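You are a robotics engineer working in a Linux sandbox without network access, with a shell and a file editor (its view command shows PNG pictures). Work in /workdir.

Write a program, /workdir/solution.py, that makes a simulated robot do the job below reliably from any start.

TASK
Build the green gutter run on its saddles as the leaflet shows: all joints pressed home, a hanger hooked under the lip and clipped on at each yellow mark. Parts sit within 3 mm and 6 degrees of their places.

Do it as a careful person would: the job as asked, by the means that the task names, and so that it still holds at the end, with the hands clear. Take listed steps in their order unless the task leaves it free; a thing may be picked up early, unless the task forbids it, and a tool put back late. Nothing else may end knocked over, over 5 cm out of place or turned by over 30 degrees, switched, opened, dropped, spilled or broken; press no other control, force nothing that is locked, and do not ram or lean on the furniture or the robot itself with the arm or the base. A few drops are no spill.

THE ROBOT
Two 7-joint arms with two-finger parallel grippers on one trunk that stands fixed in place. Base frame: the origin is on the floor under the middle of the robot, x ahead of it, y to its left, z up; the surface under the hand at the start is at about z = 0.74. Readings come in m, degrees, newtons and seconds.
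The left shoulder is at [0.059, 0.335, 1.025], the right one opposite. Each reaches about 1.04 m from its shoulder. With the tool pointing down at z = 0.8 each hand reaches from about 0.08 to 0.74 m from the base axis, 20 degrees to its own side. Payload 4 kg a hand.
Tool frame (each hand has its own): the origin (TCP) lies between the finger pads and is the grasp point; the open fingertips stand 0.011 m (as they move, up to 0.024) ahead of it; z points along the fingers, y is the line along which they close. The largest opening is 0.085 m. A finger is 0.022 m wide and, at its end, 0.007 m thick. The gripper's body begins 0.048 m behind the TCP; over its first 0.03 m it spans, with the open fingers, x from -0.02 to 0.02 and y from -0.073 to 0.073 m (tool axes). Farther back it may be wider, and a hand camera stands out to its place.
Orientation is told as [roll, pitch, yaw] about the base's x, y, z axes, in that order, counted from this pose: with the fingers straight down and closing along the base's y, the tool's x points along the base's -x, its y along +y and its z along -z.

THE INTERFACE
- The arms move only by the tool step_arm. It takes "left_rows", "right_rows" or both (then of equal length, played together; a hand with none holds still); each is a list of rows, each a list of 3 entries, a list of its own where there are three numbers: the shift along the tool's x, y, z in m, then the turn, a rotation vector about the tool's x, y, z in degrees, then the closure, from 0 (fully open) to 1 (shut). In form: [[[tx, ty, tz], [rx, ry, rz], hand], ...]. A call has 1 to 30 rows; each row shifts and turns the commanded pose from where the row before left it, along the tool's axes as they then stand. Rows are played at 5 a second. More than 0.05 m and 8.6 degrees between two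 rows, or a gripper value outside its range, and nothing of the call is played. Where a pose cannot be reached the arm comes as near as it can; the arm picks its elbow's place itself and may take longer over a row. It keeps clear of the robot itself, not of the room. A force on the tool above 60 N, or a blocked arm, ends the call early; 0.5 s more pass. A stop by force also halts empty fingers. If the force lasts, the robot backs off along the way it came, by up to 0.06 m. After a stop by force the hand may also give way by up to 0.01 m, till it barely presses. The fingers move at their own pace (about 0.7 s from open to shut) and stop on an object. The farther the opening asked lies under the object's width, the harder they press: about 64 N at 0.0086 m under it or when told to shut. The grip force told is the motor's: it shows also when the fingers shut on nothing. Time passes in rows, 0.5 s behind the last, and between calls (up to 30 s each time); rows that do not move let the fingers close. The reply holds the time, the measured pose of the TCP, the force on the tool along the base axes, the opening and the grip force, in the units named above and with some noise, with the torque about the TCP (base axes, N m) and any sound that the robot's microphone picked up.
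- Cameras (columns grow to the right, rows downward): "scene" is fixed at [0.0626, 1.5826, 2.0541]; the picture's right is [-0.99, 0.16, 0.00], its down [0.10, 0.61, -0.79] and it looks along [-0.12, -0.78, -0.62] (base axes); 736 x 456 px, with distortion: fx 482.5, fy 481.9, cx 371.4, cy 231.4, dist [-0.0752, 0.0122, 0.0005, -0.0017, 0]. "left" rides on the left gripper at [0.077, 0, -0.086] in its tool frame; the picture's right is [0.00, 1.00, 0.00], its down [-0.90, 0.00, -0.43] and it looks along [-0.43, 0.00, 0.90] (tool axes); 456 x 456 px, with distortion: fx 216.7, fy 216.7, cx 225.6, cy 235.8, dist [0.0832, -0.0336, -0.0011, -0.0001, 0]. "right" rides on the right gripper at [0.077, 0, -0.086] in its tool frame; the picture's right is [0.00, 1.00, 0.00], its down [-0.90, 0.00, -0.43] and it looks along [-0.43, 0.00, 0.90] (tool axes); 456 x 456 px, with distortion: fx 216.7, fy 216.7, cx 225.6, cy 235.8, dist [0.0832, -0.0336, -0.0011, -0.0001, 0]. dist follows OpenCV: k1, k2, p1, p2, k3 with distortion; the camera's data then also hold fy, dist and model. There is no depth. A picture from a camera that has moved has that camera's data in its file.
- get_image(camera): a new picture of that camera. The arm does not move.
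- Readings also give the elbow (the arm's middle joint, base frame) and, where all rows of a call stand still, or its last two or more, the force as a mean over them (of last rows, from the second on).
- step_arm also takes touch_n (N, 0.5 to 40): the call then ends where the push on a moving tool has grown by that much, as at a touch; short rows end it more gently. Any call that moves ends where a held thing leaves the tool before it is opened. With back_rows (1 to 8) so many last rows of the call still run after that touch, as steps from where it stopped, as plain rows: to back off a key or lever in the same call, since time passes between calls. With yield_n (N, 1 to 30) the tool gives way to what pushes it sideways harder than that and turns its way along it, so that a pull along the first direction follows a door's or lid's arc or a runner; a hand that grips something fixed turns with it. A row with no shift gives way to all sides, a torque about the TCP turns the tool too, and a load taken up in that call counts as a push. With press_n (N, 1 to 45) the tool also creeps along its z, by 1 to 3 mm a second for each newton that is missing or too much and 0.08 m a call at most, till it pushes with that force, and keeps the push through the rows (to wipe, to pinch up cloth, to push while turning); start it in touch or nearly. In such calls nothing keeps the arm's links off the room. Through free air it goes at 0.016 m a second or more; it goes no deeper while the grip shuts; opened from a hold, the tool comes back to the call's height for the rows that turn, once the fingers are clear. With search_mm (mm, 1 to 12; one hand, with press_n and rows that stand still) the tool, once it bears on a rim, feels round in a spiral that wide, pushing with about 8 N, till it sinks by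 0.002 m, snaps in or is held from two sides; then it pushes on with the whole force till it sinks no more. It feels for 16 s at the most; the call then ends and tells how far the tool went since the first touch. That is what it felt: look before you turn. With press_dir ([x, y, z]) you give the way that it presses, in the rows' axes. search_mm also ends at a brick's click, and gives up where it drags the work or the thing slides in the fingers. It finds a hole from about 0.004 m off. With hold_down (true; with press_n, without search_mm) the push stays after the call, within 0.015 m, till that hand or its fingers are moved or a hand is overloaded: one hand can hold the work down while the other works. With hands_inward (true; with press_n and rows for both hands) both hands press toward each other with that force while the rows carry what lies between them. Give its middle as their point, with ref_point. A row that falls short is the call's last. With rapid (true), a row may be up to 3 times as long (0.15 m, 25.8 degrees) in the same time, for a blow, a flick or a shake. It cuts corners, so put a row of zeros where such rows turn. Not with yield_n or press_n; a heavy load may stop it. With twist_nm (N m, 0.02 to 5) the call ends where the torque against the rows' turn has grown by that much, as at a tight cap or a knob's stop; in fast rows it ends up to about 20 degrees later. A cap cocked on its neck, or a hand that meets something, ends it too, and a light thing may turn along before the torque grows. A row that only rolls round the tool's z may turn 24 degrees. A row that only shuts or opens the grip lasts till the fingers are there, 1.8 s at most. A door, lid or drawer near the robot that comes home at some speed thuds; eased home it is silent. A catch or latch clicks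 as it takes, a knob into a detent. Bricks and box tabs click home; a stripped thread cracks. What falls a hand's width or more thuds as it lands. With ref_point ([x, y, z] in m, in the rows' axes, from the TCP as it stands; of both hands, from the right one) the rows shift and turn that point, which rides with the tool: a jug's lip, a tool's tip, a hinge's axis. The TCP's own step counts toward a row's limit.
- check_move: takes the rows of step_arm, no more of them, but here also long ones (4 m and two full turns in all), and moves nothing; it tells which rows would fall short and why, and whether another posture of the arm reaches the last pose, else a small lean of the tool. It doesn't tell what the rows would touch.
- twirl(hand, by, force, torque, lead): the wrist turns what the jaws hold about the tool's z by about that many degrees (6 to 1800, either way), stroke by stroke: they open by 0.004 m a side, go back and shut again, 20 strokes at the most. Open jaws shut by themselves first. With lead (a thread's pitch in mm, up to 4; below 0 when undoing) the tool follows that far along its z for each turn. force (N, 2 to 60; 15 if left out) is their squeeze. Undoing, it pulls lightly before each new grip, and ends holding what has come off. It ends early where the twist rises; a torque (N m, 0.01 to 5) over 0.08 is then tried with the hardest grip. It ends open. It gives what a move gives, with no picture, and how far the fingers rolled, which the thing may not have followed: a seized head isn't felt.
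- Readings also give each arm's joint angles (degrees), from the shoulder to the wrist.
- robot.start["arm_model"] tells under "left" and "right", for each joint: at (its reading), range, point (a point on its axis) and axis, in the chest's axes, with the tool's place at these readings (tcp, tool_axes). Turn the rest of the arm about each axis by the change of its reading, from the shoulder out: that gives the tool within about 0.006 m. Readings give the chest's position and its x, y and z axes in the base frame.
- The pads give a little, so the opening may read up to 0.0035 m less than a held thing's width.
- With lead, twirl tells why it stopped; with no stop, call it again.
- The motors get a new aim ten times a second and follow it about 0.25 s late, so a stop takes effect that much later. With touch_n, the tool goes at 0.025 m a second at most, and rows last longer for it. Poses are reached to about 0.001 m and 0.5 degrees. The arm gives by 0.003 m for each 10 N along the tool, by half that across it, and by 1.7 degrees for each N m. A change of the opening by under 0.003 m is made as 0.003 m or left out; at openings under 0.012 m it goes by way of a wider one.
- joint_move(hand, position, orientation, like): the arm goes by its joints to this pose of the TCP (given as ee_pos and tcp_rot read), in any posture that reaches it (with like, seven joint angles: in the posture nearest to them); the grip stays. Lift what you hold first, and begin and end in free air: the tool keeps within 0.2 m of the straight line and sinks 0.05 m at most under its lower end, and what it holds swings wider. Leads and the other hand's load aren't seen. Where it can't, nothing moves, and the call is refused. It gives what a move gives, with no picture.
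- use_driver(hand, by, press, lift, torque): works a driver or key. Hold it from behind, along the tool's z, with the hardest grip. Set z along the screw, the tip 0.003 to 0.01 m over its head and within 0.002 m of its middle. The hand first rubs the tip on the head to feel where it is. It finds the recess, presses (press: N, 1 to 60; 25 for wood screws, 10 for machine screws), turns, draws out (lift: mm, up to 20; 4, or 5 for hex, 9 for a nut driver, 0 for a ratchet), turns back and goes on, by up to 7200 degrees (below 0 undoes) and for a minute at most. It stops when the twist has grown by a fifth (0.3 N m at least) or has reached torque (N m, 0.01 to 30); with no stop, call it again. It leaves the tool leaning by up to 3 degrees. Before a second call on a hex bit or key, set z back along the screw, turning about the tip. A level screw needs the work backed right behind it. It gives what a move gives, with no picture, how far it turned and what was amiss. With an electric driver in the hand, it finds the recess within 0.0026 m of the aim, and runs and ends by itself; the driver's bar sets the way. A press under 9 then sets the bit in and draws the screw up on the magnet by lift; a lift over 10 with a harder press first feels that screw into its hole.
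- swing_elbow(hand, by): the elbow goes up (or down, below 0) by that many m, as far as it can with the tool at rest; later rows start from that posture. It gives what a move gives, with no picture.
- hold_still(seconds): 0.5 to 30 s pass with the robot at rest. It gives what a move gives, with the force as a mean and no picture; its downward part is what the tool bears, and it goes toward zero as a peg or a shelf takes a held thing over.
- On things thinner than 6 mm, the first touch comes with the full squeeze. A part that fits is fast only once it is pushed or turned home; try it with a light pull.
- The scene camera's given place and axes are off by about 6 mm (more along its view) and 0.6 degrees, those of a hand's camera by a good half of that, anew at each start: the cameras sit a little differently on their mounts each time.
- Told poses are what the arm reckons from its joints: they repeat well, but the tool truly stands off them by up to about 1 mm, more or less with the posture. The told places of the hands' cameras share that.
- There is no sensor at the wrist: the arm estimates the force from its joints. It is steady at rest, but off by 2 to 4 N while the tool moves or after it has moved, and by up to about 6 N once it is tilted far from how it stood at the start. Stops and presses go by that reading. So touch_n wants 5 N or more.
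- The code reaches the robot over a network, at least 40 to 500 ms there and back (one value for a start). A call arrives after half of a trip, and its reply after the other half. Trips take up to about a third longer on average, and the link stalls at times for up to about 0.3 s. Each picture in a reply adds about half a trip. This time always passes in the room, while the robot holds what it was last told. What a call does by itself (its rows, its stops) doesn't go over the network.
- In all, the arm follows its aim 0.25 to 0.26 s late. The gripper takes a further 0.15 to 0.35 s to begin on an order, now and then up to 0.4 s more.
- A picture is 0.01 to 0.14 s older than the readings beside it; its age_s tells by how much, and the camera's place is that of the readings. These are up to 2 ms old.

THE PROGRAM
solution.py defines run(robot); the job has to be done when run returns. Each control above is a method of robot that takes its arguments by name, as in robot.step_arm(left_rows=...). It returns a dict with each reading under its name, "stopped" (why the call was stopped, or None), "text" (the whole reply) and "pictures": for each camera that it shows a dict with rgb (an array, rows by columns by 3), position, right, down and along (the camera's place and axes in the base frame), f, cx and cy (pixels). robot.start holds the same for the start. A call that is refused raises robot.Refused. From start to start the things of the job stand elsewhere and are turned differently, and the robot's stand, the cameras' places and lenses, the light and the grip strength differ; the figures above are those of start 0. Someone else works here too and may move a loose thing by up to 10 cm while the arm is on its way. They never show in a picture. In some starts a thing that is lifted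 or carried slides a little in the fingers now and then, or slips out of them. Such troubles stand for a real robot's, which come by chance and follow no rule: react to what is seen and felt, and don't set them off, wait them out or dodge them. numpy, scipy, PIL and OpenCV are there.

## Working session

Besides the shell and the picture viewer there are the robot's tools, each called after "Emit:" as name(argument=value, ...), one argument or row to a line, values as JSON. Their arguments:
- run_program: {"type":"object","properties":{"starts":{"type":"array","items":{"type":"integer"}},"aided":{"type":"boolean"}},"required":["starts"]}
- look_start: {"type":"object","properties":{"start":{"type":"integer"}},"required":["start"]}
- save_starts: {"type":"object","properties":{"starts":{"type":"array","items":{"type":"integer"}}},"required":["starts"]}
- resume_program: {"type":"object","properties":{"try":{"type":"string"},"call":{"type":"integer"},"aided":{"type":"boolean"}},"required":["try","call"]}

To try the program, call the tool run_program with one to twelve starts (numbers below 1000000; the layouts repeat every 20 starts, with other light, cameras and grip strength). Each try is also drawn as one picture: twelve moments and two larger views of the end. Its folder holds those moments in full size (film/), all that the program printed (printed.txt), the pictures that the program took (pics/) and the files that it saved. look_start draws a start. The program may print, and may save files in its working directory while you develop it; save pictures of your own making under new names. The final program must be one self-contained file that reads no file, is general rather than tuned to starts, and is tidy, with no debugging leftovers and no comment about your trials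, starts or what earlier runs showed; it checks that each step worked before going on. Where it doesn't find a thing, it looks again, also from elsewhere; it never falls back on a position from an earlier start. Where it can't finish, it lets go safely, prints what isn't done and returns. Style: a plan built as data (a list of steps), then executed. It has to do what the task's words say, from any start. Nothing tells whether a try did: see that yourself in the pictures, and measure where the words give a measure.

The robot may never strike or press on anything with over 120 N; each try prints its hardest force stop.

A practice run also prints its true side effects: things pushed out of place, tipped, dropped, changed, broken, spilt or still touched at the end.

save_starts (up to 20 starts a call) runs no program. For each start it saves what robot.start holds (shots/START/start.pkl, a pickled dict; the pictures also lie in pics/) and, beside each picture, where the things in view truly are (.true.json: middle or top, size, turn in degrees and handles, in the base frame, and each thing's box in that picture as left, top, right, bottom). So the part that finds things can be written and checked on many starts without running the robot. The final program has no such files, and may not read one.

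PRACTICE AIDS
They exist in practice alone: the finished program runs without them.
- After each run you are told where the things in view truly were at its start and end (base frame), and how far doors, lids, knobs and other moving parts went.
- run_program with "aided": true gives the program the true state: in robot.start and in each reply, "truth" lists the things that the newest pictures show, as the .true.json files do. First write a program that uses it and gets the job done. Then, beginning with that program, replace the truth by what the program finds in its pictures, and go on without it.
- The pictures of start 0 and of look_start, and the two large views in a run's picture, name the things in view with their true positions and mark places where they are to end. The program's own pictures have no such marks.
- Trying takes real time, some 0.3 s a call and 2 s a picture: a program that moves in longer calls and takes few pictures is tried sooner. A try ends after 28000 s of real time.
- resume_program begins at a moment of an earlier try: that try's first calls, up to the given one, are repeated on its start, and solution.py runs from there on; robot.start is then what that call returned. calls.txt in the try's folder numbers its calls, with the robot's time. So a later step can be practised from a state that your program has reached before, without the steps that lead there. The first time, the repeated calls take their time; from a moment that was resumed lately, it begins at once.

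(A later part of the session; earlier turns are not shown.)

```bash
cd /workdir; cat build.sh; wc -l src/*.py dev/hooks.py; cat src/a_base.py src/b_shapes.py
```

```text
#!/bin/bash
cd /workdir
if [ "$1" = final ]; then cat src/[a-y]_*.py > solution.py
else (cat src/[a-y]_*.py; echo "STEPS_LOGGED='survey find_board read_marks centre_run take seek squeeze press_down relay recover tidy_up inspect'.split()"; cat dev/hooks.py; [ -n "$1" ] && cat $1) > solution.py; fi
python3 -m py_compile solution.py
   83 src/a_base.py
  165 src/b_shapes.py
  140 src/c_camera.py
  164 src/d_fit.py
   87 src/e_search.py
  135 src/f_robot.py
  293 src/g_job.py
  232 src/h_steps.py
   60 dev/hooks.py
 1359 total
"""Builds the green gutter run on its saddles.

Lengths are in mm, angles in degrees and forces in N. A pose is a 4 x 4 matrix. The gutter's
parts share one frame: x across the run toward the back wall, y along it, z up from its floor.
"""
from dataclasses import dataclass
from functools import cache

import cv2
import numpy as np
from scipy.linalg import eigh
from scipy.ndimage import label
from scipy.optimize import least_squares
from scipy.spatial import ConvexHull
from scipy.spatial.transform import Rotation as Rot


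class Trouble(Exception):
    """Something did not go as planned."""


# ---------------------------------------------------------------- geometry

def vec(*values):
    return np.array(values, float)


def unit(v):
    return v / np.maximum(np.linalg.norm(v, axis=-1, keepdims=True), 1e-9)


def pose(place=(0, 0, 0), rotation=np.eye(3)):
    T = np.eye(4)
    T[:3, :3], T[:3, 3] = rotation, place
    return T


def at(x=0.0, y=0.0, z=0.0):
    return pose((x, y, z))


def turn(axis, degrees):
    return pose(rotation=Rot.from_euler(axis, degrees, degrees=True).as_matrix())


def screw(six):
    """The pose of a shift and a rotation vector (radians)."""
    return pose(six[:3], Rot.from_rotvec(six[3:]).as_matrix())


def unscrew(T):
    return np.r_[T[:3, 3], Rot.from_matrix(T[:3, :3]).as_rotvec()]


def inv(T):
    return np.linalg.inv(T)


def apply(T, points):
    return np.asarray(points, float) @ T[:3, :3].T + T[:3, 3]


def apart(A, B):
    """Distance and angle between two poses."""
    six = unscrew(inv(A) @ B)
    return np.linalg.norm(six[:3]), np.degrees(np.linalg.norm(six[3:]))


def down(yaw):
    """The tool with its fingers down. Its camera is on the +x side at 180, on the +y side at 270."""
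    return turn("z", yaw) @ turn("y", 180)


def stance(T):
    """A tool pose as place, lean and yaw: straight lines in these keep the wrist away from its stop."""
    lean = unit(np.cross((0, 0, -1), T[:3, 2])) * np.arccos(np.clip(-T[2, 2], -1, 1))
    side = Rot.from_rotvec(-lean).apply(T[:3, 1])
    return np.r_[T[:3, 3], np.degrees(lean[:2]), np.degrees(np.arctan2(-side[0], side[1])) % 360]


def from_stance(s):
    return screw(np.r_[s[:3], np.radians(s[3:5]), 0]) @ down(s[5])


# ---------------------------------------------------------------- shapes

WOOD, GREEN, GREY, METAL, WIRE, WHITE, BLACK, YELLOW, HAND, ELSE = range(10)


def skin(rows, front, back=None):
    """The flat four-sided faces between rows of points, with the stuff seen from either side."""
    r = np.asarray(rows, float)
    faces = np.stack([r[:-1, :-1], r[:-1, 1:], r[1:, 1:], r[1:, :-1]], axis=2).reshape(-1, 4, 3)
    return faces, np.tile([front, front if back is None else back], (len(faces), 1))


def section(outline, y):
    return [(x, y, z) for x, z in outline]


def sheet(outline, y0, y1, front, back=None):
    return skin([section(outline, y0), section(outline, y1)], front, back)


def block(outline, y0, y1, stuff):
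    """A solid with this outline in x and z."""
    ring = [*outline, outline[0]]
    hub = [np.mean(outline, axis=0)] * len(ring)
    return skin([section(hub, y0), section(ring, y0), section(ring, y1), section(hub, y1)], stuff)


def box(x0, x1, y0, y1, z0, z1, stuff):
    return block([(x0, z0), (x1, z0), (x1, z1), (x0, z1)], y0, y1, stuff)


def lathe(outline, stuff, sides=24):
    """A round thing with this outline in radius and z."""
    a = np.linspace(0, 2 * np.pi, sides + 1)
    return skin([np.c_[r * np.cos(a), r * np.sin(a), np.full(sides + 1, z)] for r, z in outline], stuff)


def moved(T, piece):
    return apply(T, piece[0]), piece[1]


class Shape:
    """Faces, with points along their edges (for pictures) and all over them (for clearances)."""

    def __init__(self, *pieces, spacing=4.0, round=False):
        self.round = round
        self.faces, self.stuff = (np.concatenate(column) for column in zip(*pieces))
        self.normals = unit(np.cross(self.faces[:, 2] - self.faces[:, 0], self.faces[:, 3] - self.faces[:, 1]))
        edges, cloud, owner = {}, [], []
        for k, face in enumerate(self.faces):
            for side in range(4):
                ends = np.round(face[[side, (side + 1) % 4]], 2) + 0.0
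                edges.setdefault(frozenset(map(tuple, ends)), []).append((k, side))
            sides = np.linalg.norm(face - np.roll(face, -1, axis=0), axis=1)
            u, v = (g.reshape(-1, 1) for g in np.meshgrid(
                *(np.linspace(0, 1, int(max(sides[i], sides[i + 2]) / spacing) + 2) for i in (0, 1))))
            cloud.append((face[0] * (1 - u) + face[1] * u) * (1 - v) + (face[3] * (1 - u) + face[2] * u) * v)
            owner += [k] * len(u)
        cloud = np.concatenate(cloud)
        _, kept = np.unique(np.round(cloud / (0.6 * spacing)), axis=0, return_index=True)
        self.cloud, self.cloud_face = cloud[kept], np.array(owner)[kept]
        marks = []
        for ends, users in edges.items():
            (k, side), (other, _) = users[0], users[-1]
            flush = len(users) > 1 and abs(self.normals[k] @ self.normals[other]) > 0.9999
            if len(ends) == 2 and not (flush and set(self.stuff[k]) == set(self.stuff[other])):
                n = int(np.ceil(np.linalg.norm(np.subtract(*ends)) / spacing))
                marks += [(k, side, (i + 0.5) / n) for i in range(n)]
        self.marks=marks
        k, side, share = np.array(marks).T
        a, b = (self.faces[k.astype(int), (side.astype(int) + i) % 4] for i in (0, 1))
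        self.edge, self.tangent = a + share[:, None] * (b - a), unit(b - a)
        self.middle = (self.cloud.min(axis=0) + self.cloud.max(axis=0)) / 2

    def gap(self, A, B):
        """How far the shape's farthest point moves from one pose to the other. A round shape's spin doesn't count."""
        points = self.cloud[::7] * (0, 0, 1) if self.round else self.cloud[::7]
        return np.linalg.norm(apply(A, points) - apply(B, points), axis=1).max()


GUTTER = [(64.5, 89.5), (62.5, 83), (62.5, 0.5), (-19, 0), (-20, 12), (-30.5, 16.5), (-35.5, 23.5), (-40.5, 35),
          (-45.5, 51), (-49.5, 60), (-55, 65.5), (-61.5, 68.5), (-63, 80.5), (-54, 87), (-53, 80.5)]
SLEEVE = [(66, 89.5), (66, -3.5), (-23, -3.5), (-23, 10), (-35, 15), (-52, 60), (-65.5, 65.5), (-65, 87.5)]
FLARE = [(67.2, 90), (67.2, -4.2), (-24.3, -4.2), (-24.3, 9), (-36, 14.7), (-54, 59), (-67, 65), (-67, 89.8)]
STRAP = [(-57.2, 22.1), (-62.3, 15.4), (-58.3, 5.4), (0.9, -0.6), (13.4, 27.9), (24.8, 26.3), (39, 21.7), (45.7, 1.9),
         (52.9, 1.3), (58.1, 4.3), (58.9, 29.6), (62.7, 29.9), (61.7, 19), (63.7, 15.2)]
HOLE = [21.7, 20.0, 24.5]
SCREW = [-28.7, 35.7, 52.5, 10.2, 1.9, 3.4, 5.5, 11.2]
TUBE = [(21, 0), (22.8, 0), (23.9, 31), (29.3, 31), (29.3, 33), (22.5, 33), (21, 0)]
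CAGE = [(0, 0), (18.1, 0.5), (20.1, 18), (26.5, 22.6), (27.3, 55.7), (7.3, 75.5)]
BOARD = [-249.5, 108.5, -549.7, 349.3]
DIMS = [160.2, 95.0, 30.1, 25.3, 14, 9.7]


def gutter_shape(half, hole=None):
    pieces = [sheet(GUTTER[:3], -half, half, GREEN, GREY), sheet(GUTTER[3:], -half, half, GREEN, GREY)]
    if hole is None:
        return Shape(*pieces, sheet(GUTTER[2:4], -half, half, GREEN, GREY))
    (back, _), (front, _) = GUTTER[2:4]
    a = np.linspace(0, np.pi, 17)
    xs, ys = hole[0] + hole[2] * np.cos(a), hole[2] * np.sin(a)
    line = [(x, 0) for x in (back, *xs, front)]
    rims = [[(x, hole[1] + sign * y, 0) for (x, _), y in zip(line, (0, *ys, 0))] for sign in (-1, 1)]
    return Shape(*pieces, skin([section(line, -half), rims[0]], GREEN, GREY),
                 skin([rims[1], section(line, half)], GREEN, GREY))


def joiner_shape():
    return Shape(skin([section(FLARE, -DIMS[2]), section(SLEEVE, -DIMS[3]), section(SLEEVE, DIMS[3]), section(FLARE, DIMS[2])], GREEN))


def cap_shape(inward):
    """Its plate lies at y = 0."""
    ring = [*SLEEVE, SLEEVE[0]]
    return Shape(skin([section([(0, 70)] * len(ring), 0), section(ring, 0)], GREEN),
                 skin([section(SLEEVE, 0), section(SLEEVE, DIMS[5] * inward), section(FLARE, DIMS[4] * inward)], GREEN))


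def hanger_shape():
    x0, z0, x1, z1, r, big, long, half = SCREW
    size = np.hypot(x1 - x0, z1 - z0)
    axis = at(x0, 0, z0) @ turn("y", np.degrees(np.arctan2(x1 - x0, z1 - z0)))
    return Shape(sheet(STRAP, -half, half, METAL),
                 moved(axis, lathe([(0, -long / 2), (big, -long / 2), (big, long / 2), (r, long / 2), (r, size), (0, size)], BLACK, 8)), spacing=3)


def outlet_shape():
    return Shape(lathe(TUBE, WHITE), round=True)


def strainer_shape():
    return Shape(lathe(CAGE, WIRE), lathe([CAGE[-1], (0, CAGE[-1][1])], METAL), round=True)


def board_shape():
    """The board with its saddles and the caps' slots, in the frame of a long gutter that lies in its place."""
    pieces = [box(*BOARD[:4], -48, -36, WOOD)]
    for y in (105, -105, -253, -317):
        pieces += [box(-33, 77, y - 15, y + 15, -36, 0, WOOD), box(-33, -23.5, y - 15, y + 15, 0, 9, WOOD),
                   box(67.5, 77, y - 15, y + 15, 0, 9, WOOD)]
    for y in (280.5, 255.5, -452.5, -477.5):
        pieces.append(box(-27, 73, y - 4, y + 4, -36, -20, WOOD))
    return Shape(*pieces)


def fingertip(width):
    """How far the fingertips stand ahead of the TCP."""
    return np.sqrt(57 ** 2 - (width / 2 - 5.1) ** 2) - 32.3


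@cache
def hand_shape(width):
    """The gripper at this opening, in its tool frame. Outlines are given in y and the distance behind the TCP."""
    y, h = width / 2, -fingertip(width)
    elbow = vec(56, 56) + vec(17, 19) * width / 85
    links = [([(y, h), (y + 7, h), (y + 12, h + 38), (y, h + 38)], 11),
             ([(y + 1, h + 38), (y + 13, h + 37), (y + 31, h + 48), elbow, elbow + (-4, 12), (30, 92), (y + 4, h + 50)], 14),
             ([(y + 2, h + 44), (y + 12, h + 42), (y + 15, h + 50), (19, 80), (7, 78)], 19.5)]
    pieces = [moved(turn("z", side) @ turn("x", 180), block(outline, -half, half, HAND))
              for outline, half in links for side in (90, -90)]
    return Shape(*pieces, box(-12, 12, -22, 22, -60, -48, HAND), box(-20, 20, -33, 33, -80, -56, HAND), box(-30, 30, -37, 37, -100, -78, HAND),
                 lathe([(0, -98), (39, -98), (45, -160), (48, -310)], HAND, 12), box(-55, -30, -16, 16, -120, -82, HAND),
                 box(35, 100, -22, 22, -120, -92, HAND), spacing=5)
```

```bash
cd /workdir; cat src/c_camera.py src/d_fit.py
```

```text
# ---------------------------------------------------------------- pictures

TONES = np.array([[1 / 3, 1, -0.5], [1 / 3, 0, 1], [1 / 3, -1, -0.5]], np.float32)  # light, warm, green
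WOOD_TONE = vec(0, 0.5, 0.05)


def sample(image, uv):
    """The image's values at these pixel positions."""
    flat = uv.reshape(-1, 2).astype(np.float32)
    grid = np.resize(flat, (len(flat) // 1000 + 1, 1000, 2))
    values = cv2.remap(image, grid, None, cv2.INTER_LINEAR, borderMode=cv2.BORDER_REPLICATE)
    return values.reshape(-1, *image.shape[2:])[:len(flat)].reshape(uv.shape[:-1] + image.shape[2:])


class Camera:
    """What has been learnt of a hand's camera: its error on the mount, and how it shows the board's wood."""

    def __init__(self):
        self.error = np.zeros(6)
        self.wood = None


class View:
    """One picture, with the things that were close to the lens when it was taken."""

    def __init__(self, picture, camera, near=()):
        self.camera, self.near = camera, list(near)
        self.rgb = np.asarray(picture["rgb"], np.float32)
        axes = Rot.from_matrix(np.column_stack([picture[name] for name in ("right", "down", "along")]))
        self.told = pose(1000 * np.array(picture["position"]), axes.as_matrix())
        self.lens = np.array([[picture["f"], 0, picture["cx"]],
                              [0, picture.get("fy", picture["f"]), picture["cy"]], [0, 0, 1]], float)
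        self.dist = np.array(picture.get("dist", np.zeros(5)), float)
        self.raw_tones = np.log(cv2.GaussianBlur(self.rgb, (0, 0), 0.6) + 6) @ TONES
        if camera.wood is None:
            camera.wood = self.wood_tone()

    @property
    def T(self):
        return self.told @ screw(self.camera.error)

    @property
    def tones(self):
        return self.raw_tones - self.camera.wood.astype(np.float32)

    def wood_tone(self):
        tones, tone = self.raw_tones.reshape(-1, 3), WOOD_TONE
        tones = tones[tones[:, 0] > 4.2]
        for reach in (0.25, 0.15, 0.1, 0.1):
            like = tones[np.hypot(tones[:, 1] - tone[1], 2 * (tones[:, 2] - tone[2])) < reach]
            if len(like) < 500:
                return WOOD_TONE + (5, 0, 0)
            tone = np.median(like, axis=0)
        return tone

    def pixels(self, points):
        seen = apply(inv(self.T), points)
        x, y = np.moveaxis(seen[..., :2] / np.maximum(seen[..., 2:], 1e-3), -1, 0)
        k1, k2, p1, p2, k3 = self.dist
        r2 = np.minimum(x * x + y * y, 2.6)
        gain = 1 + r2 * (k1 + r2 * (k2 + r2 * k3))
        u = x * gain + 2 * p1 * x * y + p2 * (r2 + 2 * x * x)
        v = y * gain + 2 * p2 * x * y + p1 * (r2 + 2 * y * y)
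        return np.stack([u, v], -1) * self.lens.diagonal()[:2] + self.lens[:2, 2]

    def rays(self, uv):
        flat = cv2.undistortPointsIter(uv.reshape(-1, 1, 2).astype(float), self.lens, self.dist,
                                       None, None, (3, 20, 1e-6)).reshape(-1, 2)
        return np.c_[flat, np.ones(len(flat))] @ self.T[:3, :3].T

    def on_level(self, uv, z):
        eye, rays = self.T[:3, 3], self.rays(uv)
        return eye + rays * (z - eye[2]) / rays[:, 2:]

    def shows(self, uv, margin=0):
        return np.all((uv >= margin) & (uv <= vec(*self.rgb.shape[1::-1]) - 1 - margin), axis=-1)


def grain_map(view, grid):
    """The wood's grain as seen on a level grid of points, and where it is seen well."""
    uv = view.pixels(grid)
    tones = sample(view.tones, uv)
    smooth = cv2.GaussianBlur(tones, (0, 0), 1.2)
    steep = unit(view.T[:3, 3] - grid)[..., 2] > 0.6
    wood = view.shows(uv, 2) & steep & (np.hypot(smooth[..., 1], 2 * smooth[..., 2]) < 0.2) & (smooth[..., 0] > -0.7)
    return smooth[..., 0] - cv2.GaussianBlur(tones[..., 0], (0, 0), 3.5), wood.astype(np.uint8)


def best_shift(patch, area):
    """Where the patch lies in the area, from its middle, and a weight that tells in which directions that is sure."""
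    fit = cv2.matchTemplate(area, patch, cv2.TM_CCOEFF_NORMED).astype(float)
    i, j = np.unravel_index(fit.argmax(), fit.shape)
    if fit[i, j] < 0.7 or min(i, j) == 0 or max(i, j) == len(fit) - 1:
        return None
    q = fit[i - 1:i + 2, j - 1:j + 2]
    mixed = (q[2, 2] + q[0, 0] - q[2, 0] - q[0, 2]) / 4
    bend = -np.array([[q[2, 1] + q[0, 1] - 2 * q[1, 1], mixed], [mixed, q[1, 2] + q[1, 0] - 2 * q[1, 1]]])
    if np.linalg.eigvalsh(bend)[0] < 1e-3:
        return None
    slope = vec(q[2, 1] - q[0, 1], q[1, 2] - q[1, 0]) / 2
    return vec(i, j) - len(fit) // 2 + np.linalg.solve(bend, slope), np.linalg.cholesky(bend / np.trace(bend)).T


def calibrate(camera, views, grid, level, sure=0.0):
    """Finds the camera's error on its mount by making the board's grain agree between views.

    Returns the height of the board's top."""
    half = 12
    for reach in (9, 3, 2):
        grid[..., 2] = level
        maps, wide = [grain_map(view, grid) for view in views], half + reach
        clear = [cv2.erode(wood, np.ones((2 * half + 9,) * 2), borderValue=0) for _, wood in maps]
        pairs = []
        for a in range(len(views)):
            for b in range(a):
                for i, j in 10 * np.argwhere((clear[a] & clear[b])[wide:-wide:10, wide:-wide:10]) + wide:
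                    found = best_shift(maps[a][0][i - half:i + half + 1, j - half:j + half + 1],
                                       maps[b][0][i - wide:i + wide + 1, j - wide:j + wide + 1])
                    if found:
                        moved = grid[i, j] + found[0] @ (grid[[1, 0], [0, 1]] - grid[0, 0])
                        pairs.append(((a, b), (views[a].pixels(grid[i, j]), views[b].pixels(moved)), found[1]))
        if len(pairs) < 40:
            raise Trouble("the board's grain is not seen well enough to calibrate a camera")
        owner, uv, weight = (np.array(column) for column in zip(*pairs))
        axes = unit(grid[[1, 0], [0, 1]] - grid[0, 0])

        def misfit(x):
            camera.error, places = x[:6], np.zeros((len(pairs), 2, 3))
            for k in np.unique(owner):
                places[owner == k] = views[k].on_level(uv[owner == k], x[6])
            gaps = (places[:, 0] - places[:, 1]) @ axes.T
            return np.r_[np.einsum("nij,nj->ni", weight, gaps).ravel(), x[:3] * 0.03, x[3:6] * 15, sure*(x[6]-752)]

        r = least_squares(misfit, np.r_[camera.error, level], loss="cauchy", f_scale=reach / 8, x_scale="jac")
        x = r.x
        camera.error, level = x[:6], x[6]
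    calibrate.info=(len(pairs),np.median(np.abs(r.fun)).round(3))
    return level


# ---------------------------------------------------------------- fitting shapes to pictures

# Usual tone of each stuff next to the board's wood (light, warm, green), and its spread.
TONE = np.array([(-0.1, 0, 0), (-0.75, -0.5, 0.21), (-0.48, -0.5, -0.08), (0.25, -0.46, -0.06), (-0.1, -0.33, -0.05),
                 (0.2, -0.42, -0.06), (-1.1, -0.42, -0.06), (0, -0.15, 0.08), (-1.15, -0.46, -0.07), (-0.15, -0.43, -0.06)])
SPREAD = np.array([(0.3, 0.06, 0.015), (0.4, 0.2, 0.05), (0.25, 0.07, 0.015), (0.3, 0.07, 0.015), (0.3, 0.1, 0.02),
                   (0.35, 0.06, 0.015), (0.35, 0.1, 0.03), (0.3, 0.1, 0.03), (0.25, 0.08, 0.02), (1.0, 0.1, 0.03)])


class Thing:
    def __init__(self, name, shape, T=None):
        self.name, self.shape, self.T = name, shape, T

    @property
    def middle(self):
        return apply(self.T, self.shape.middle)


def cast(eye, rays, things):
    """The stuff that each ray meets first, at which multiple of its length, and the number of that thing."""
    rays = rays.astype(np.float32)
    stuff, depth, owner = np.full(len(rays), ELSE), np.full(len(rays), np.inf, np.float32), np.full(len(rays), -1)
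    for number, thing in enumerate(things):
        shape, back = thing.shape, inv(thing.T)
        corners, local = shape.faces - apply(back, eye), (rays @ back[:3, :3].T).astype(np.float32)
        low, high = (f(corners, axis=(0, 1)) / (local + 1e-9) for f in (np.min, np.max))
        near = np.flatnonzero(np.maximum(low, high).min(axis=1) >= np.minimum(low, high).max(axis=1).clip(0) - 1e-3)
        if not len(near):
            continue
        height = np.einsum("ij,ij->i", corners[:, 0], shape.normals)
        walls = unit(np.cross(corners, np.roll(corners, -1, axis=1))) * np.sign(height)[:, None, None]
        inside = np.ones((len(near), len(corners)), bool)
        for side in range(4):
            inside &= local[near] @ walls[:, side].T.astype(np.float32) >= -1e-4
        ray, face = np.nonzero(inside & (np.abs(height) > 1e-3))
        ray = near[ray]
        far = height[face] / np.einsum("ij,ij->i", local[ray], shape.normals[face])
        far[shape.stuff[face, 0] == WOOD] *= 1.015  # what lies flat on wood is seen in front of it
        order = np.argsort(-far)
        order = order[(far[order] > 0.05) & (far[order] < depth[ray[order]])]
        ray, face = ray[order], face[order]
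        depth[ray], owner[ray], stuff[ray] = far[order], number, shape.stuff[face, (height[face] > 0).astype(int)]
    return stuff, depth, owner


class Outline:
    """The points of a thing's edges that a view should show, with the stuff on either side of each."""

    def __init__(self, view, thing, others):
        self.view = view
        scene, eye = [thing, *others, *view.near], view.T[:3, 3]
        points, tangents = apply(thing.T, thing.shape.edge), thing.shape.tangent @ thing.T[:3, :3].T
        uv = view.pixels(points)
        along = view.pixels(points + 0.5 * tangents) - uv
        kept = np.flatnonzero(view.shows(uv, 5) & (np.linalg.norm(along, axis=1) > 0.08))
        rays = points[kept] - eye
        aside = unit(np.cross(rays, tangents[kept])) * np.linalg.norm(rays, axis=1)[:, None] / view.lens[0, 0]
        stuff, depth, owner = (np.reshape(a, (2, -1)) for a in cast(eye, np.r_[rays - 0.1 * aside, rays + 0.1 * aside], scene))
        a, b = stuff
        sharp = np.linalg.norm((TONE[b] - TONE[a]) / np.hypot(SPREAD[a], SPREAD[b]), axis=1) > 1.3
        good = sharp & (depth.min(axis=0) > 0.99) & (owner == 0).any(axis=0)
        kept, rays, aside, stuff = kept[good], rays[good], aside[good], stuff[:, good]
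        wide = cast(eye, np.r_[rays - 2 * aside, rays + 2 * aside], scene)[0].reshape(2, -1)
        good = (wide == stuff).all(axis=0)
        self.index = kept = kept[good]
        self.points, self.stuff = points[kept], stuff[:, good]
        normals = unit(along[kept]) @ np.array([[0, 1], [-1, 0]])
        toward = view.pixels(points[kept] + aside[good]) - uv[kept]
        self.normals = normals * np.sign(np.sum(normals * toward, axis=1))[:, None]

    def match(self, move, reach):
        """Looks across each edge for the step between its two stuffs: where it is, and how clear (0 to 1)."""
        uv = self.view.pixels(apply(move, self.points))
        steps = np.arange(-2 * reach - 4, 2 * reach + 5) / 2
        a, b = self.stuff
        gap = TONE[b] - TONE[a]
        axis = gap / (SPREAD[a] ** 2 + SPREAD[b] ** 2)
        axis /= np.sum(axis * gap, axis=1)[:, None]
        tones = sample(self.view.tones, uv[:, None] + steps[:, None] * self.normals[:, None])
        level = np.einsum("nsk,nk->ns", tones - TONE[a][:, None], axis).clip(-0.3, 1.3)
        rise = (level[:, 8:] + level[:, 6:-2] - level[:, 2:-6] - level[:, :-8]) / 2
        best = np.argmax(rise * (1 - 0.3 * (steps[4:-4] / reach) ** 2), axis=1)
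        clear = rise[np.arange(len(best)), best].clip(0, 1)
        uv = uv + steps[4 + best, None] * self.normals
        colours = sample(self.view.rgb, uv[:, None] + np.linspace(-2, 2, 9)[:, None] * self.normals[:, None])
        change = colours[:, -1] - colours[:, 0]
        share = np.einsum("nsk,nk->ns", colours - colours[:, :1], change) / (np.sum(change ** 2, axis=1)[:, None] + 1)
        finer = 2 - (share.clip(0, 1).sum(axis=1) - 0.5) / 2
        return uv + finer.clip(-1, 1)[:, None] * self.normals, clear


def fit(things, views, others, slack, frame=None, reaches=(6, 3, 2)):
    """Moves things, as one, until their edges agree with the views; returns the share of edges that then do.

    slack tells how far they may be from where they were thought to be: along and about the frame's axes."""
    frame = pose(things[0].middle) if frame is None else frame
    slack, x = np.r_[slack[:3], np.radians(slack[3:])], np.zeros(6)
    scene = [*things, *(other for other in others if other not in things)]
    for reach in reaches:
        outlines = [Outline(view, thing, [other for other in scene if other is not thing])
                    for view in views for thing in things]
        outlines, undo = [o for o in outlines if len(o.points)], inv(frame @ screw(x))
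        if not outlines:
            return 0.0
        for _ in range(2):
            found = [o.match(frame @ screw(x) @ undo, reach) for o in outlines]
            clear = np.concatenate([c for _, c in found])

            def gaps(six):
                move = frame @ screw(six) @ undo
                return np.concatenate([np.sum((o.view.pixels(apply(move, o.points)) - uv) * o.normals, axis=1)
                                       for o, (uv, _) in zip(outlines, found)])

            gap = gaps(x)
            slope = np.column_stack([(gaps(x + 1e-4 * e) - gap) / 1e-4 for e in np.eye(6)])
            step = np.zeros(6)
            for spread in np.geomspace(reach, reach / 3, 5):
                weight = 0.3 * (clear - 0.2).clip(0) / (1 + ((gap + slope @ step) / spread) ** 2) ** 2
                step = -np.linalg.solve(slope.T * weight @ slope + np.diag(slack ** -2),
                                        slope.T @ (weight * gap) + x / slack ** 2)
            x, gap = x + step, gap + slope @ step
        for thing in things:
            thing.T = frame @ screw(x) @ undo @ thing.T
    fit.n=len(gap); fit.cov=np.linalg.inv(slope.T * weight @ slope + np.diag(slack ** -2))
    across, agree = unit(slope[:, :3]), (clear > 0.4) & (np.abs(gap) < 1.2)
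    shares = eigh(across.T * agree @ across + 0.5 * np.eye(3), across.T @ across + 2 * np.eye(3), eigvals_only=True)
    return float(shares[:2].mean())


def best_fit(things, starts, views, others, slack, enough=0.7, **how):
    """Fits from several starting poses and keeps the best."""
    tried = []
    for start in starts:
        for thing, T in zip(things, start):
            thing.T = T
        tried.append((fit(things, views, others, slack, **how), [thing.T for thing in things]))
        if tried[-1][0] > enough:
            break
    best_fit.all=[round(a,2) for a,_ in tried]
    agree, poses = max(tried, key=lambda entry: entry[0])
    for thing, T in zip(things, poses):
        thing.T = T
    return agree


def yellow_marks(gutter, views, others):
    """Where along a gutter the marks on the inside of its back wall are."""
    ys = np.arange(gutter.shape.cloud[:, 1].min() + 5, gutter.shape.cloud[:, 1].max() - 5, 0.5)
    wall = apply(gutter.T, [[(GUTTER[2][0], y, z) for z in (20, 30, 40, 50)] for y in ys])
    total, count = np.zeros((2, len(ys)))
    for view in views:
        eye, uv = view.T[:3, 3], view.pixels(wall)
        stuff, depth, _ = cast(eye, wall.reshape(-1, 3) - eye, [gutter, *others, *view.near])
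        weight = view.shows(uv, 3) & ((stuff == GREY) & (depth > 0.99)).reshape(uv.shape[:2])
        weight = weight * ((unit(wall - eye) @ gutter.T[:3, 0]) > 0.15)
        total += np.sum(weight * sample(view.tones, uv)[..., 1], axis=1)
        count += weight.sum(axis=1)
    warm = total / count.clip(1)
    warm = np.where(count > 1, warm - np.median(warm[count > 1] if count.max() > 1 else 0), 0)
    runs, number = label(warm > 0.12)
    return [float(np.average(ys[runs == k], weights=warm[runs == k] - 0.12)) for k in range(1, number + 1)
            if 5 < np.sum(runs == k) < 24 and warm[runs == k].max() > 0.22]
```

```bash
cd /workdir; cat src/e_search.py src/f_robot.py
```

```text
# ---------------------------------------------------------------- searching

KINDS = ((GREEN,), (GREY,), (METAL, WIRE, WHITE), (BLACK, HAND))  # stuffs that look alike
KIND = np.array([next((k for k, kind in enumerate(KINDS) if stuff in kind), -1) for stuff in range(len(TONE))])


class Search:
    """A box of cells, each with how much the views agree that it holds each kind of stuff.

    What the known things hide or account for is left out."""

    def __init__(self, views, known, low, high, cell=3.5):
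        self.views, self.known, self.low, self.cell = views, list(known), low, cell
        cells = np.stack(np.meshgrid(*(np.arange(a, b, cell) for a, b in zip(low, high)), indexing="ij"), -1)
        total, count = np.zeros((*cells.shape[:3], len(KINDS)), np.float32), np.zeros(cells.shape[:3], np.float32)
        for view in views:
            eye, (rows, columns) = view.T[:3, 3], view.rgb.shape[:2]
            rays = unit(view.rays(np.stack(np.meshgrid(np.arange(1, columns, 3), np.arange(1, rows, 3)), -1)))
            stuff, depth, _ = (a.reshape((rows + 1) // 3, -1) for a in cast(eye, 100 * rays, [*known, *view.near]))
            odds = (1 + np.sum(((view.tones[:, :, None] - TONE) / SPREAD) ** 2, axis=-1) / 5) ** -4 / SPREAD.prod(axis=1)
            like = np.stack([odds[..., kind].sum(axis=-1) / odds.sum(axis=-1) for kind in KINDS], -1)
            told = cv2.dilate(np.float32(KIND[stuff][..., None] == np.arange(len(KINDS))), np.ones((3, 3)))
            like = np.float32(like * (1 - cv2.resize(told, (columns, rows))))
            uv = view.pixels(cells)
            seen = view.shows(uv) & (np.linalg.norm(cells - eye, axis=-1) < 6 + sample(100 * depth.clip(0, 20), uv / 3))
            total[seen] += sample(like, uv[seen])
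            count += seen
        mean = np.moveaxis(total, -1, 0) / np.maximum(count, min(len(views), 2))
        field = [level - 0.8 * cv2.GaussianBlur(level, (0, 0), 15 / cell) for level in np.ascontiguousarray(mean ** 1.5)]
        self.field = np.pad(field, ((0, 0), (1, 1), (1, 1), (1, 1)), constant_values=-0.1)

    def guesses(self, shape, level, count=8):
        """The likeliest poses of a shape: upright on this level, or with no level, turned any way."""
        rng, field, upright = np.random.default_rng(0), self.field, level is not None
        picked = rng.permutation(len(shape.cloud))[:400]
        cloud = np.float32(shape.cloud[picked] - shape.middle)
        normals, kinds = shape.normals[shape.cloud_face[picked]], KIND[shape.stuff[shape.cloud_face[picked]]]

        def scores(turns, places, n):
            matrices, places = np.float32(turns.as_matrix()), np.float32((places - self.low) / self.cell + 1.5)
            out = []
            for part in np.array_split(np.arange(len(places)), len(places) // 2000 + 1):
                cells = (matrices[part] @ (cloud[:n].T / self.cell) + places[part, :, None]).astype(int)
                upper = np.where(matrices[part, 2] @ normals[:n].T > 0.2, kinds[:n, 0], kinds[:n, 1])
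                index = np.ravel_multi_index((upper, *cells.swapaxes(0, 1)), field.shape, mode="clip")
                out.append(field.take(index).mean(axis=1))
            return np.concatenate(out)

        n = 150000 if upright else 600000
        odds = field[np.bincount(kinds[:, 1]).argmax()].clip(0).ravel().astype(float) ** 2 + 1e-12
        spots = np.column_stack(np.unravel_index(rng.choice(len(odds), n, p=odds / odds.sum()), field.shape[1:]))
        turns = Rot.from_euler("z", rng.uniform(0, 7, (n, 1))) if upright else Rot.from_quat(rng.normal(size=(n, 4)))
        places = self.low + (spots - 1) * self.cell - turns.apply(cloud[rng.integers(len(cloud), size=n)])
        if upright:
            places[:, 2] = level + shape.middle[2] - shape.cloud[:, 2].min()
        best = np.argsort(-scores(turns, places, 80))[:300]
        turns, places, parent = turns[best], places[best], np.repeat(np.arange(300), 16)
        for size in (10, 7, 5, 4, 3, 2, 1.5, 1):
            tries = rng.normal(size=(len(parent), 6)) * size * ((1, 1, 0, 0, 0, 0.015) if upright else (1, 1, 1, 0.03, 0.03, 0.03))
            tries[::16] = 0
            turns, places = Rot.from_rotvec(tries[:, 3:]) * turns[parent], places[parent] + tries[:, :3]
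            score = scores(turns, places, 400).reshape(300, 16)
            best = score.argmax(axis=1) + 16 * np.arange(300)
            turns, places, score = turns[best], places[best], score.max(axis=1)
        found = []
        for k in np.argsort(-score):
            T = pose(places[k], turns[k].as_matrix()) @ at(*-shape.middle)
            for guess in (T, T @ at(*shape.middle) @ turn("z", 180) @ at(*-shape.middle)):
                if len(found) < count and all(shape.gap(guess, other) > 15 for other in found):
                    found.append(guess)
        return found

    def find(self, things, level=None):
        """Puts the first thing, and the others at the same pose, where they agree best with the views."""
        slack = vec(8, 8, 8, 12, 12, 12) if level is None else vec(6, 6, 1.5, 0.7, 0.7, 8)
        starts = [[guess] * len(things) for guess in self.guesses(things[0].shape, level)]
        return best_fit(things, starts, self.views, self.known, slack, reaches=(9, 5, 3, 2))

    def strike_out(self, thing):
        """Takes a thing that has been found out of the search."""
        self.known.append(thing)
        cells = np.unique(((apply(thing.T, thing.shape.cloud) - self.low) / self.cell + 1.5).astype(int), axis=0)
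        for step in np.ndindex(5, 5, 5):
            x, y, z = (cells + step - 2).clip(0, np.array(self.field.shape[1:]) - 1).T
            self.field[:, x, y, z] = self.field[:, x, y, z].clip(None, 0)


# ---------------------------------------------------------------- the robot

OPEN = 85.0
EYE = vec(77, 0, -86)  # a hand's camera in its tool frame


class Dropped(Trouble):
    """A part has left the hand."""


class Relief:
    """The height of the tallest thing at each place."""

    def __init__(self, things, margin=0):
        points = np.concatenate([apply(thing.T, thing.shape.cloud) for thing in things])
        self.low = points[:, :2].min(axis=0) - 40
        cells = ((points[:, :2] - self.low) / 2).astype(int)
        heights = np.full(cells.max(axis=0) + 20, points[:, 2].min(), np.float32)
        np.maximum.at(heights, tuple(cells.T), points[:, 2])
        self.heights = cv2.dilate(heights, np.ones((3 + margin // 2 * 2,) * 2))

    def room(self, points):
        """How far these points could sink before one of them touches."""
        cells = ((points[:, :2] - self.low) / 2).astype(int).clip(0, np.array(self.heights.shape) - 1)
        return np.min(points[:, 2] - self.heights[tuple(cells.T)])


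class Arm:
    """One arm: what it reads, what it was last told and what it holds."""

    def __init__(self, rig, side):
        self.rig, self.side, self.camera = rig, side, Camera()
        self.sign = 1 if side == "left" else -1
        self.aim, self.closure, self.zero = self.T, 0.0, np.zeros(3)
        self.load, self.grip = None, None  # the part in the hand, and its pose in the tool frame

    def read(self, name):
        return np.array(self.rig.now[f"{self.side}_{name}"], float)

    @property
    def T(self):
        return pose(1000 * self.read("ee_pos"), Rot.from_euler("xyz", self.read("tcp_rot"), degrees=True).as_matrix()) @ down(0)

    @property
    def width(self):
        return float(1000 * self.read("gripper_width"))

    @property
    def hand(self):
        return Thing("hand", hand_shape(round(self.width)), self.T)

    @property
    def force(self):
        return self.read("wrist_force") - self.zero

    def tare(self):
        self.zero = self.read("wrist_force")

    def stretch(self, T):
        """The distance from the shoulder to the wrist with the tool at this pose."""
        return np.linalg.norm(apply(T, (0, 0, -309.5)) - (59, self.sign * 335, 1025))

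    def reaches(self, T):
        return 265 < self.stretch(T) < 708 and 55 < stance(T)[5] < 305

    def track(self, way, speed, spin, pause):
        """One pose for each row of a way through these poses."""
        last, poses = stance(self.aim), []
        for goal in map(stance, way):
            step = goal - last
            swing = np.linalg.norm(step[3:5]) + abs(step[5])
            rows = int(np.ceil(5 * max(np.linalg.norm(step[:3]) / speed, swing / spin, 0.1)))
            poses += [from_stance(last + step * min(k / rows, 1)) for k in range(1, rows + pause + 1)]
            last = goal
        return poses

    def row_to(self, T):
        six, self.aim = unscrew(inv(self.aim) @ T), T
        return [(six[:3] / 1000).tolist(), np.degrees(six[3:]).tolist(), self.closure]

    def go(self, *way, **how):
        return self.rig.go({self: way}, **how)

    def settle(self, T, **how):
        """Goes to a pose in free air and makes up for what the arm falls short by."""
        self.go(T, **how)
        self.aim = self.T
        if apart(self.T, T)[0] > 0.6:
            self.go(T, speed=30)

    def jaws(self, width):
        self.closure = float(np.clip(1 - width / OPEN, 0, 1))
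        self.go(self.aim, pause=0)


class Rig:
    """Both arms, their cameras and the microphone."""

    def __init__(self, robot):
        self.robot, self.now, self.snaps = robot, robot.start, 0
        self.arms = self.left, self.right = Arm(self, "left"), Arm(self, "right")

    def call(self, control, **arguments):
        self.now = getattr(self.robot, control)(**arguments)
        self.snaps += sum(line.startswith("heard:") and "snap" in line for line in self.now["text"].splitlines())
        for arm in self.arms:
            if arm.load:
                arm.load.T = arm.T @ arm.grip
        return self.now["stopped"]

    def go(self, ways, speed=200.0, spin=40.0, pause=1, may_stop=False, **how):
        """Takes one arm or both along their ways; returns why that was stopped, if it may be."""
        tracks = {arm: arm.track(way, speed, spin, pause) for arm, way in ways.items()}
        length = max(map(len, tracks.values()))
        for first in range(0, length, 30):
            rows = {f"{arm.side}_rows": [arm.row_to(track[min(k, len(track) - 1)]) for k in range(first, min(first + 30, length))]
                    for arm, track in tracks.items()}
            stopped = self.call("step_arm", **rows, **how)
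            if stopped:
                for arm in tracks:
                    arm.aim = arm.T
                if "left the tool" in stopped and any(arm.load for arm in self.arms):
                    raise Dropped(stopped)
                if may_stop:
                    return stopped
                if "left the tool" not in stopped:
                    raise Trouble(f"a move was stopped: {stopped}")
                return self.go({arm: way[-1:] for arm, way in ways.items()}, speed, spin, pause, **how)
        return None

    def look(self, arm):
        picture = self.robot.get_image(camera=arm.side)["pictures"][arm.side]
        return View(picture, arm.camera, [a.hand for a in self.arms])
```

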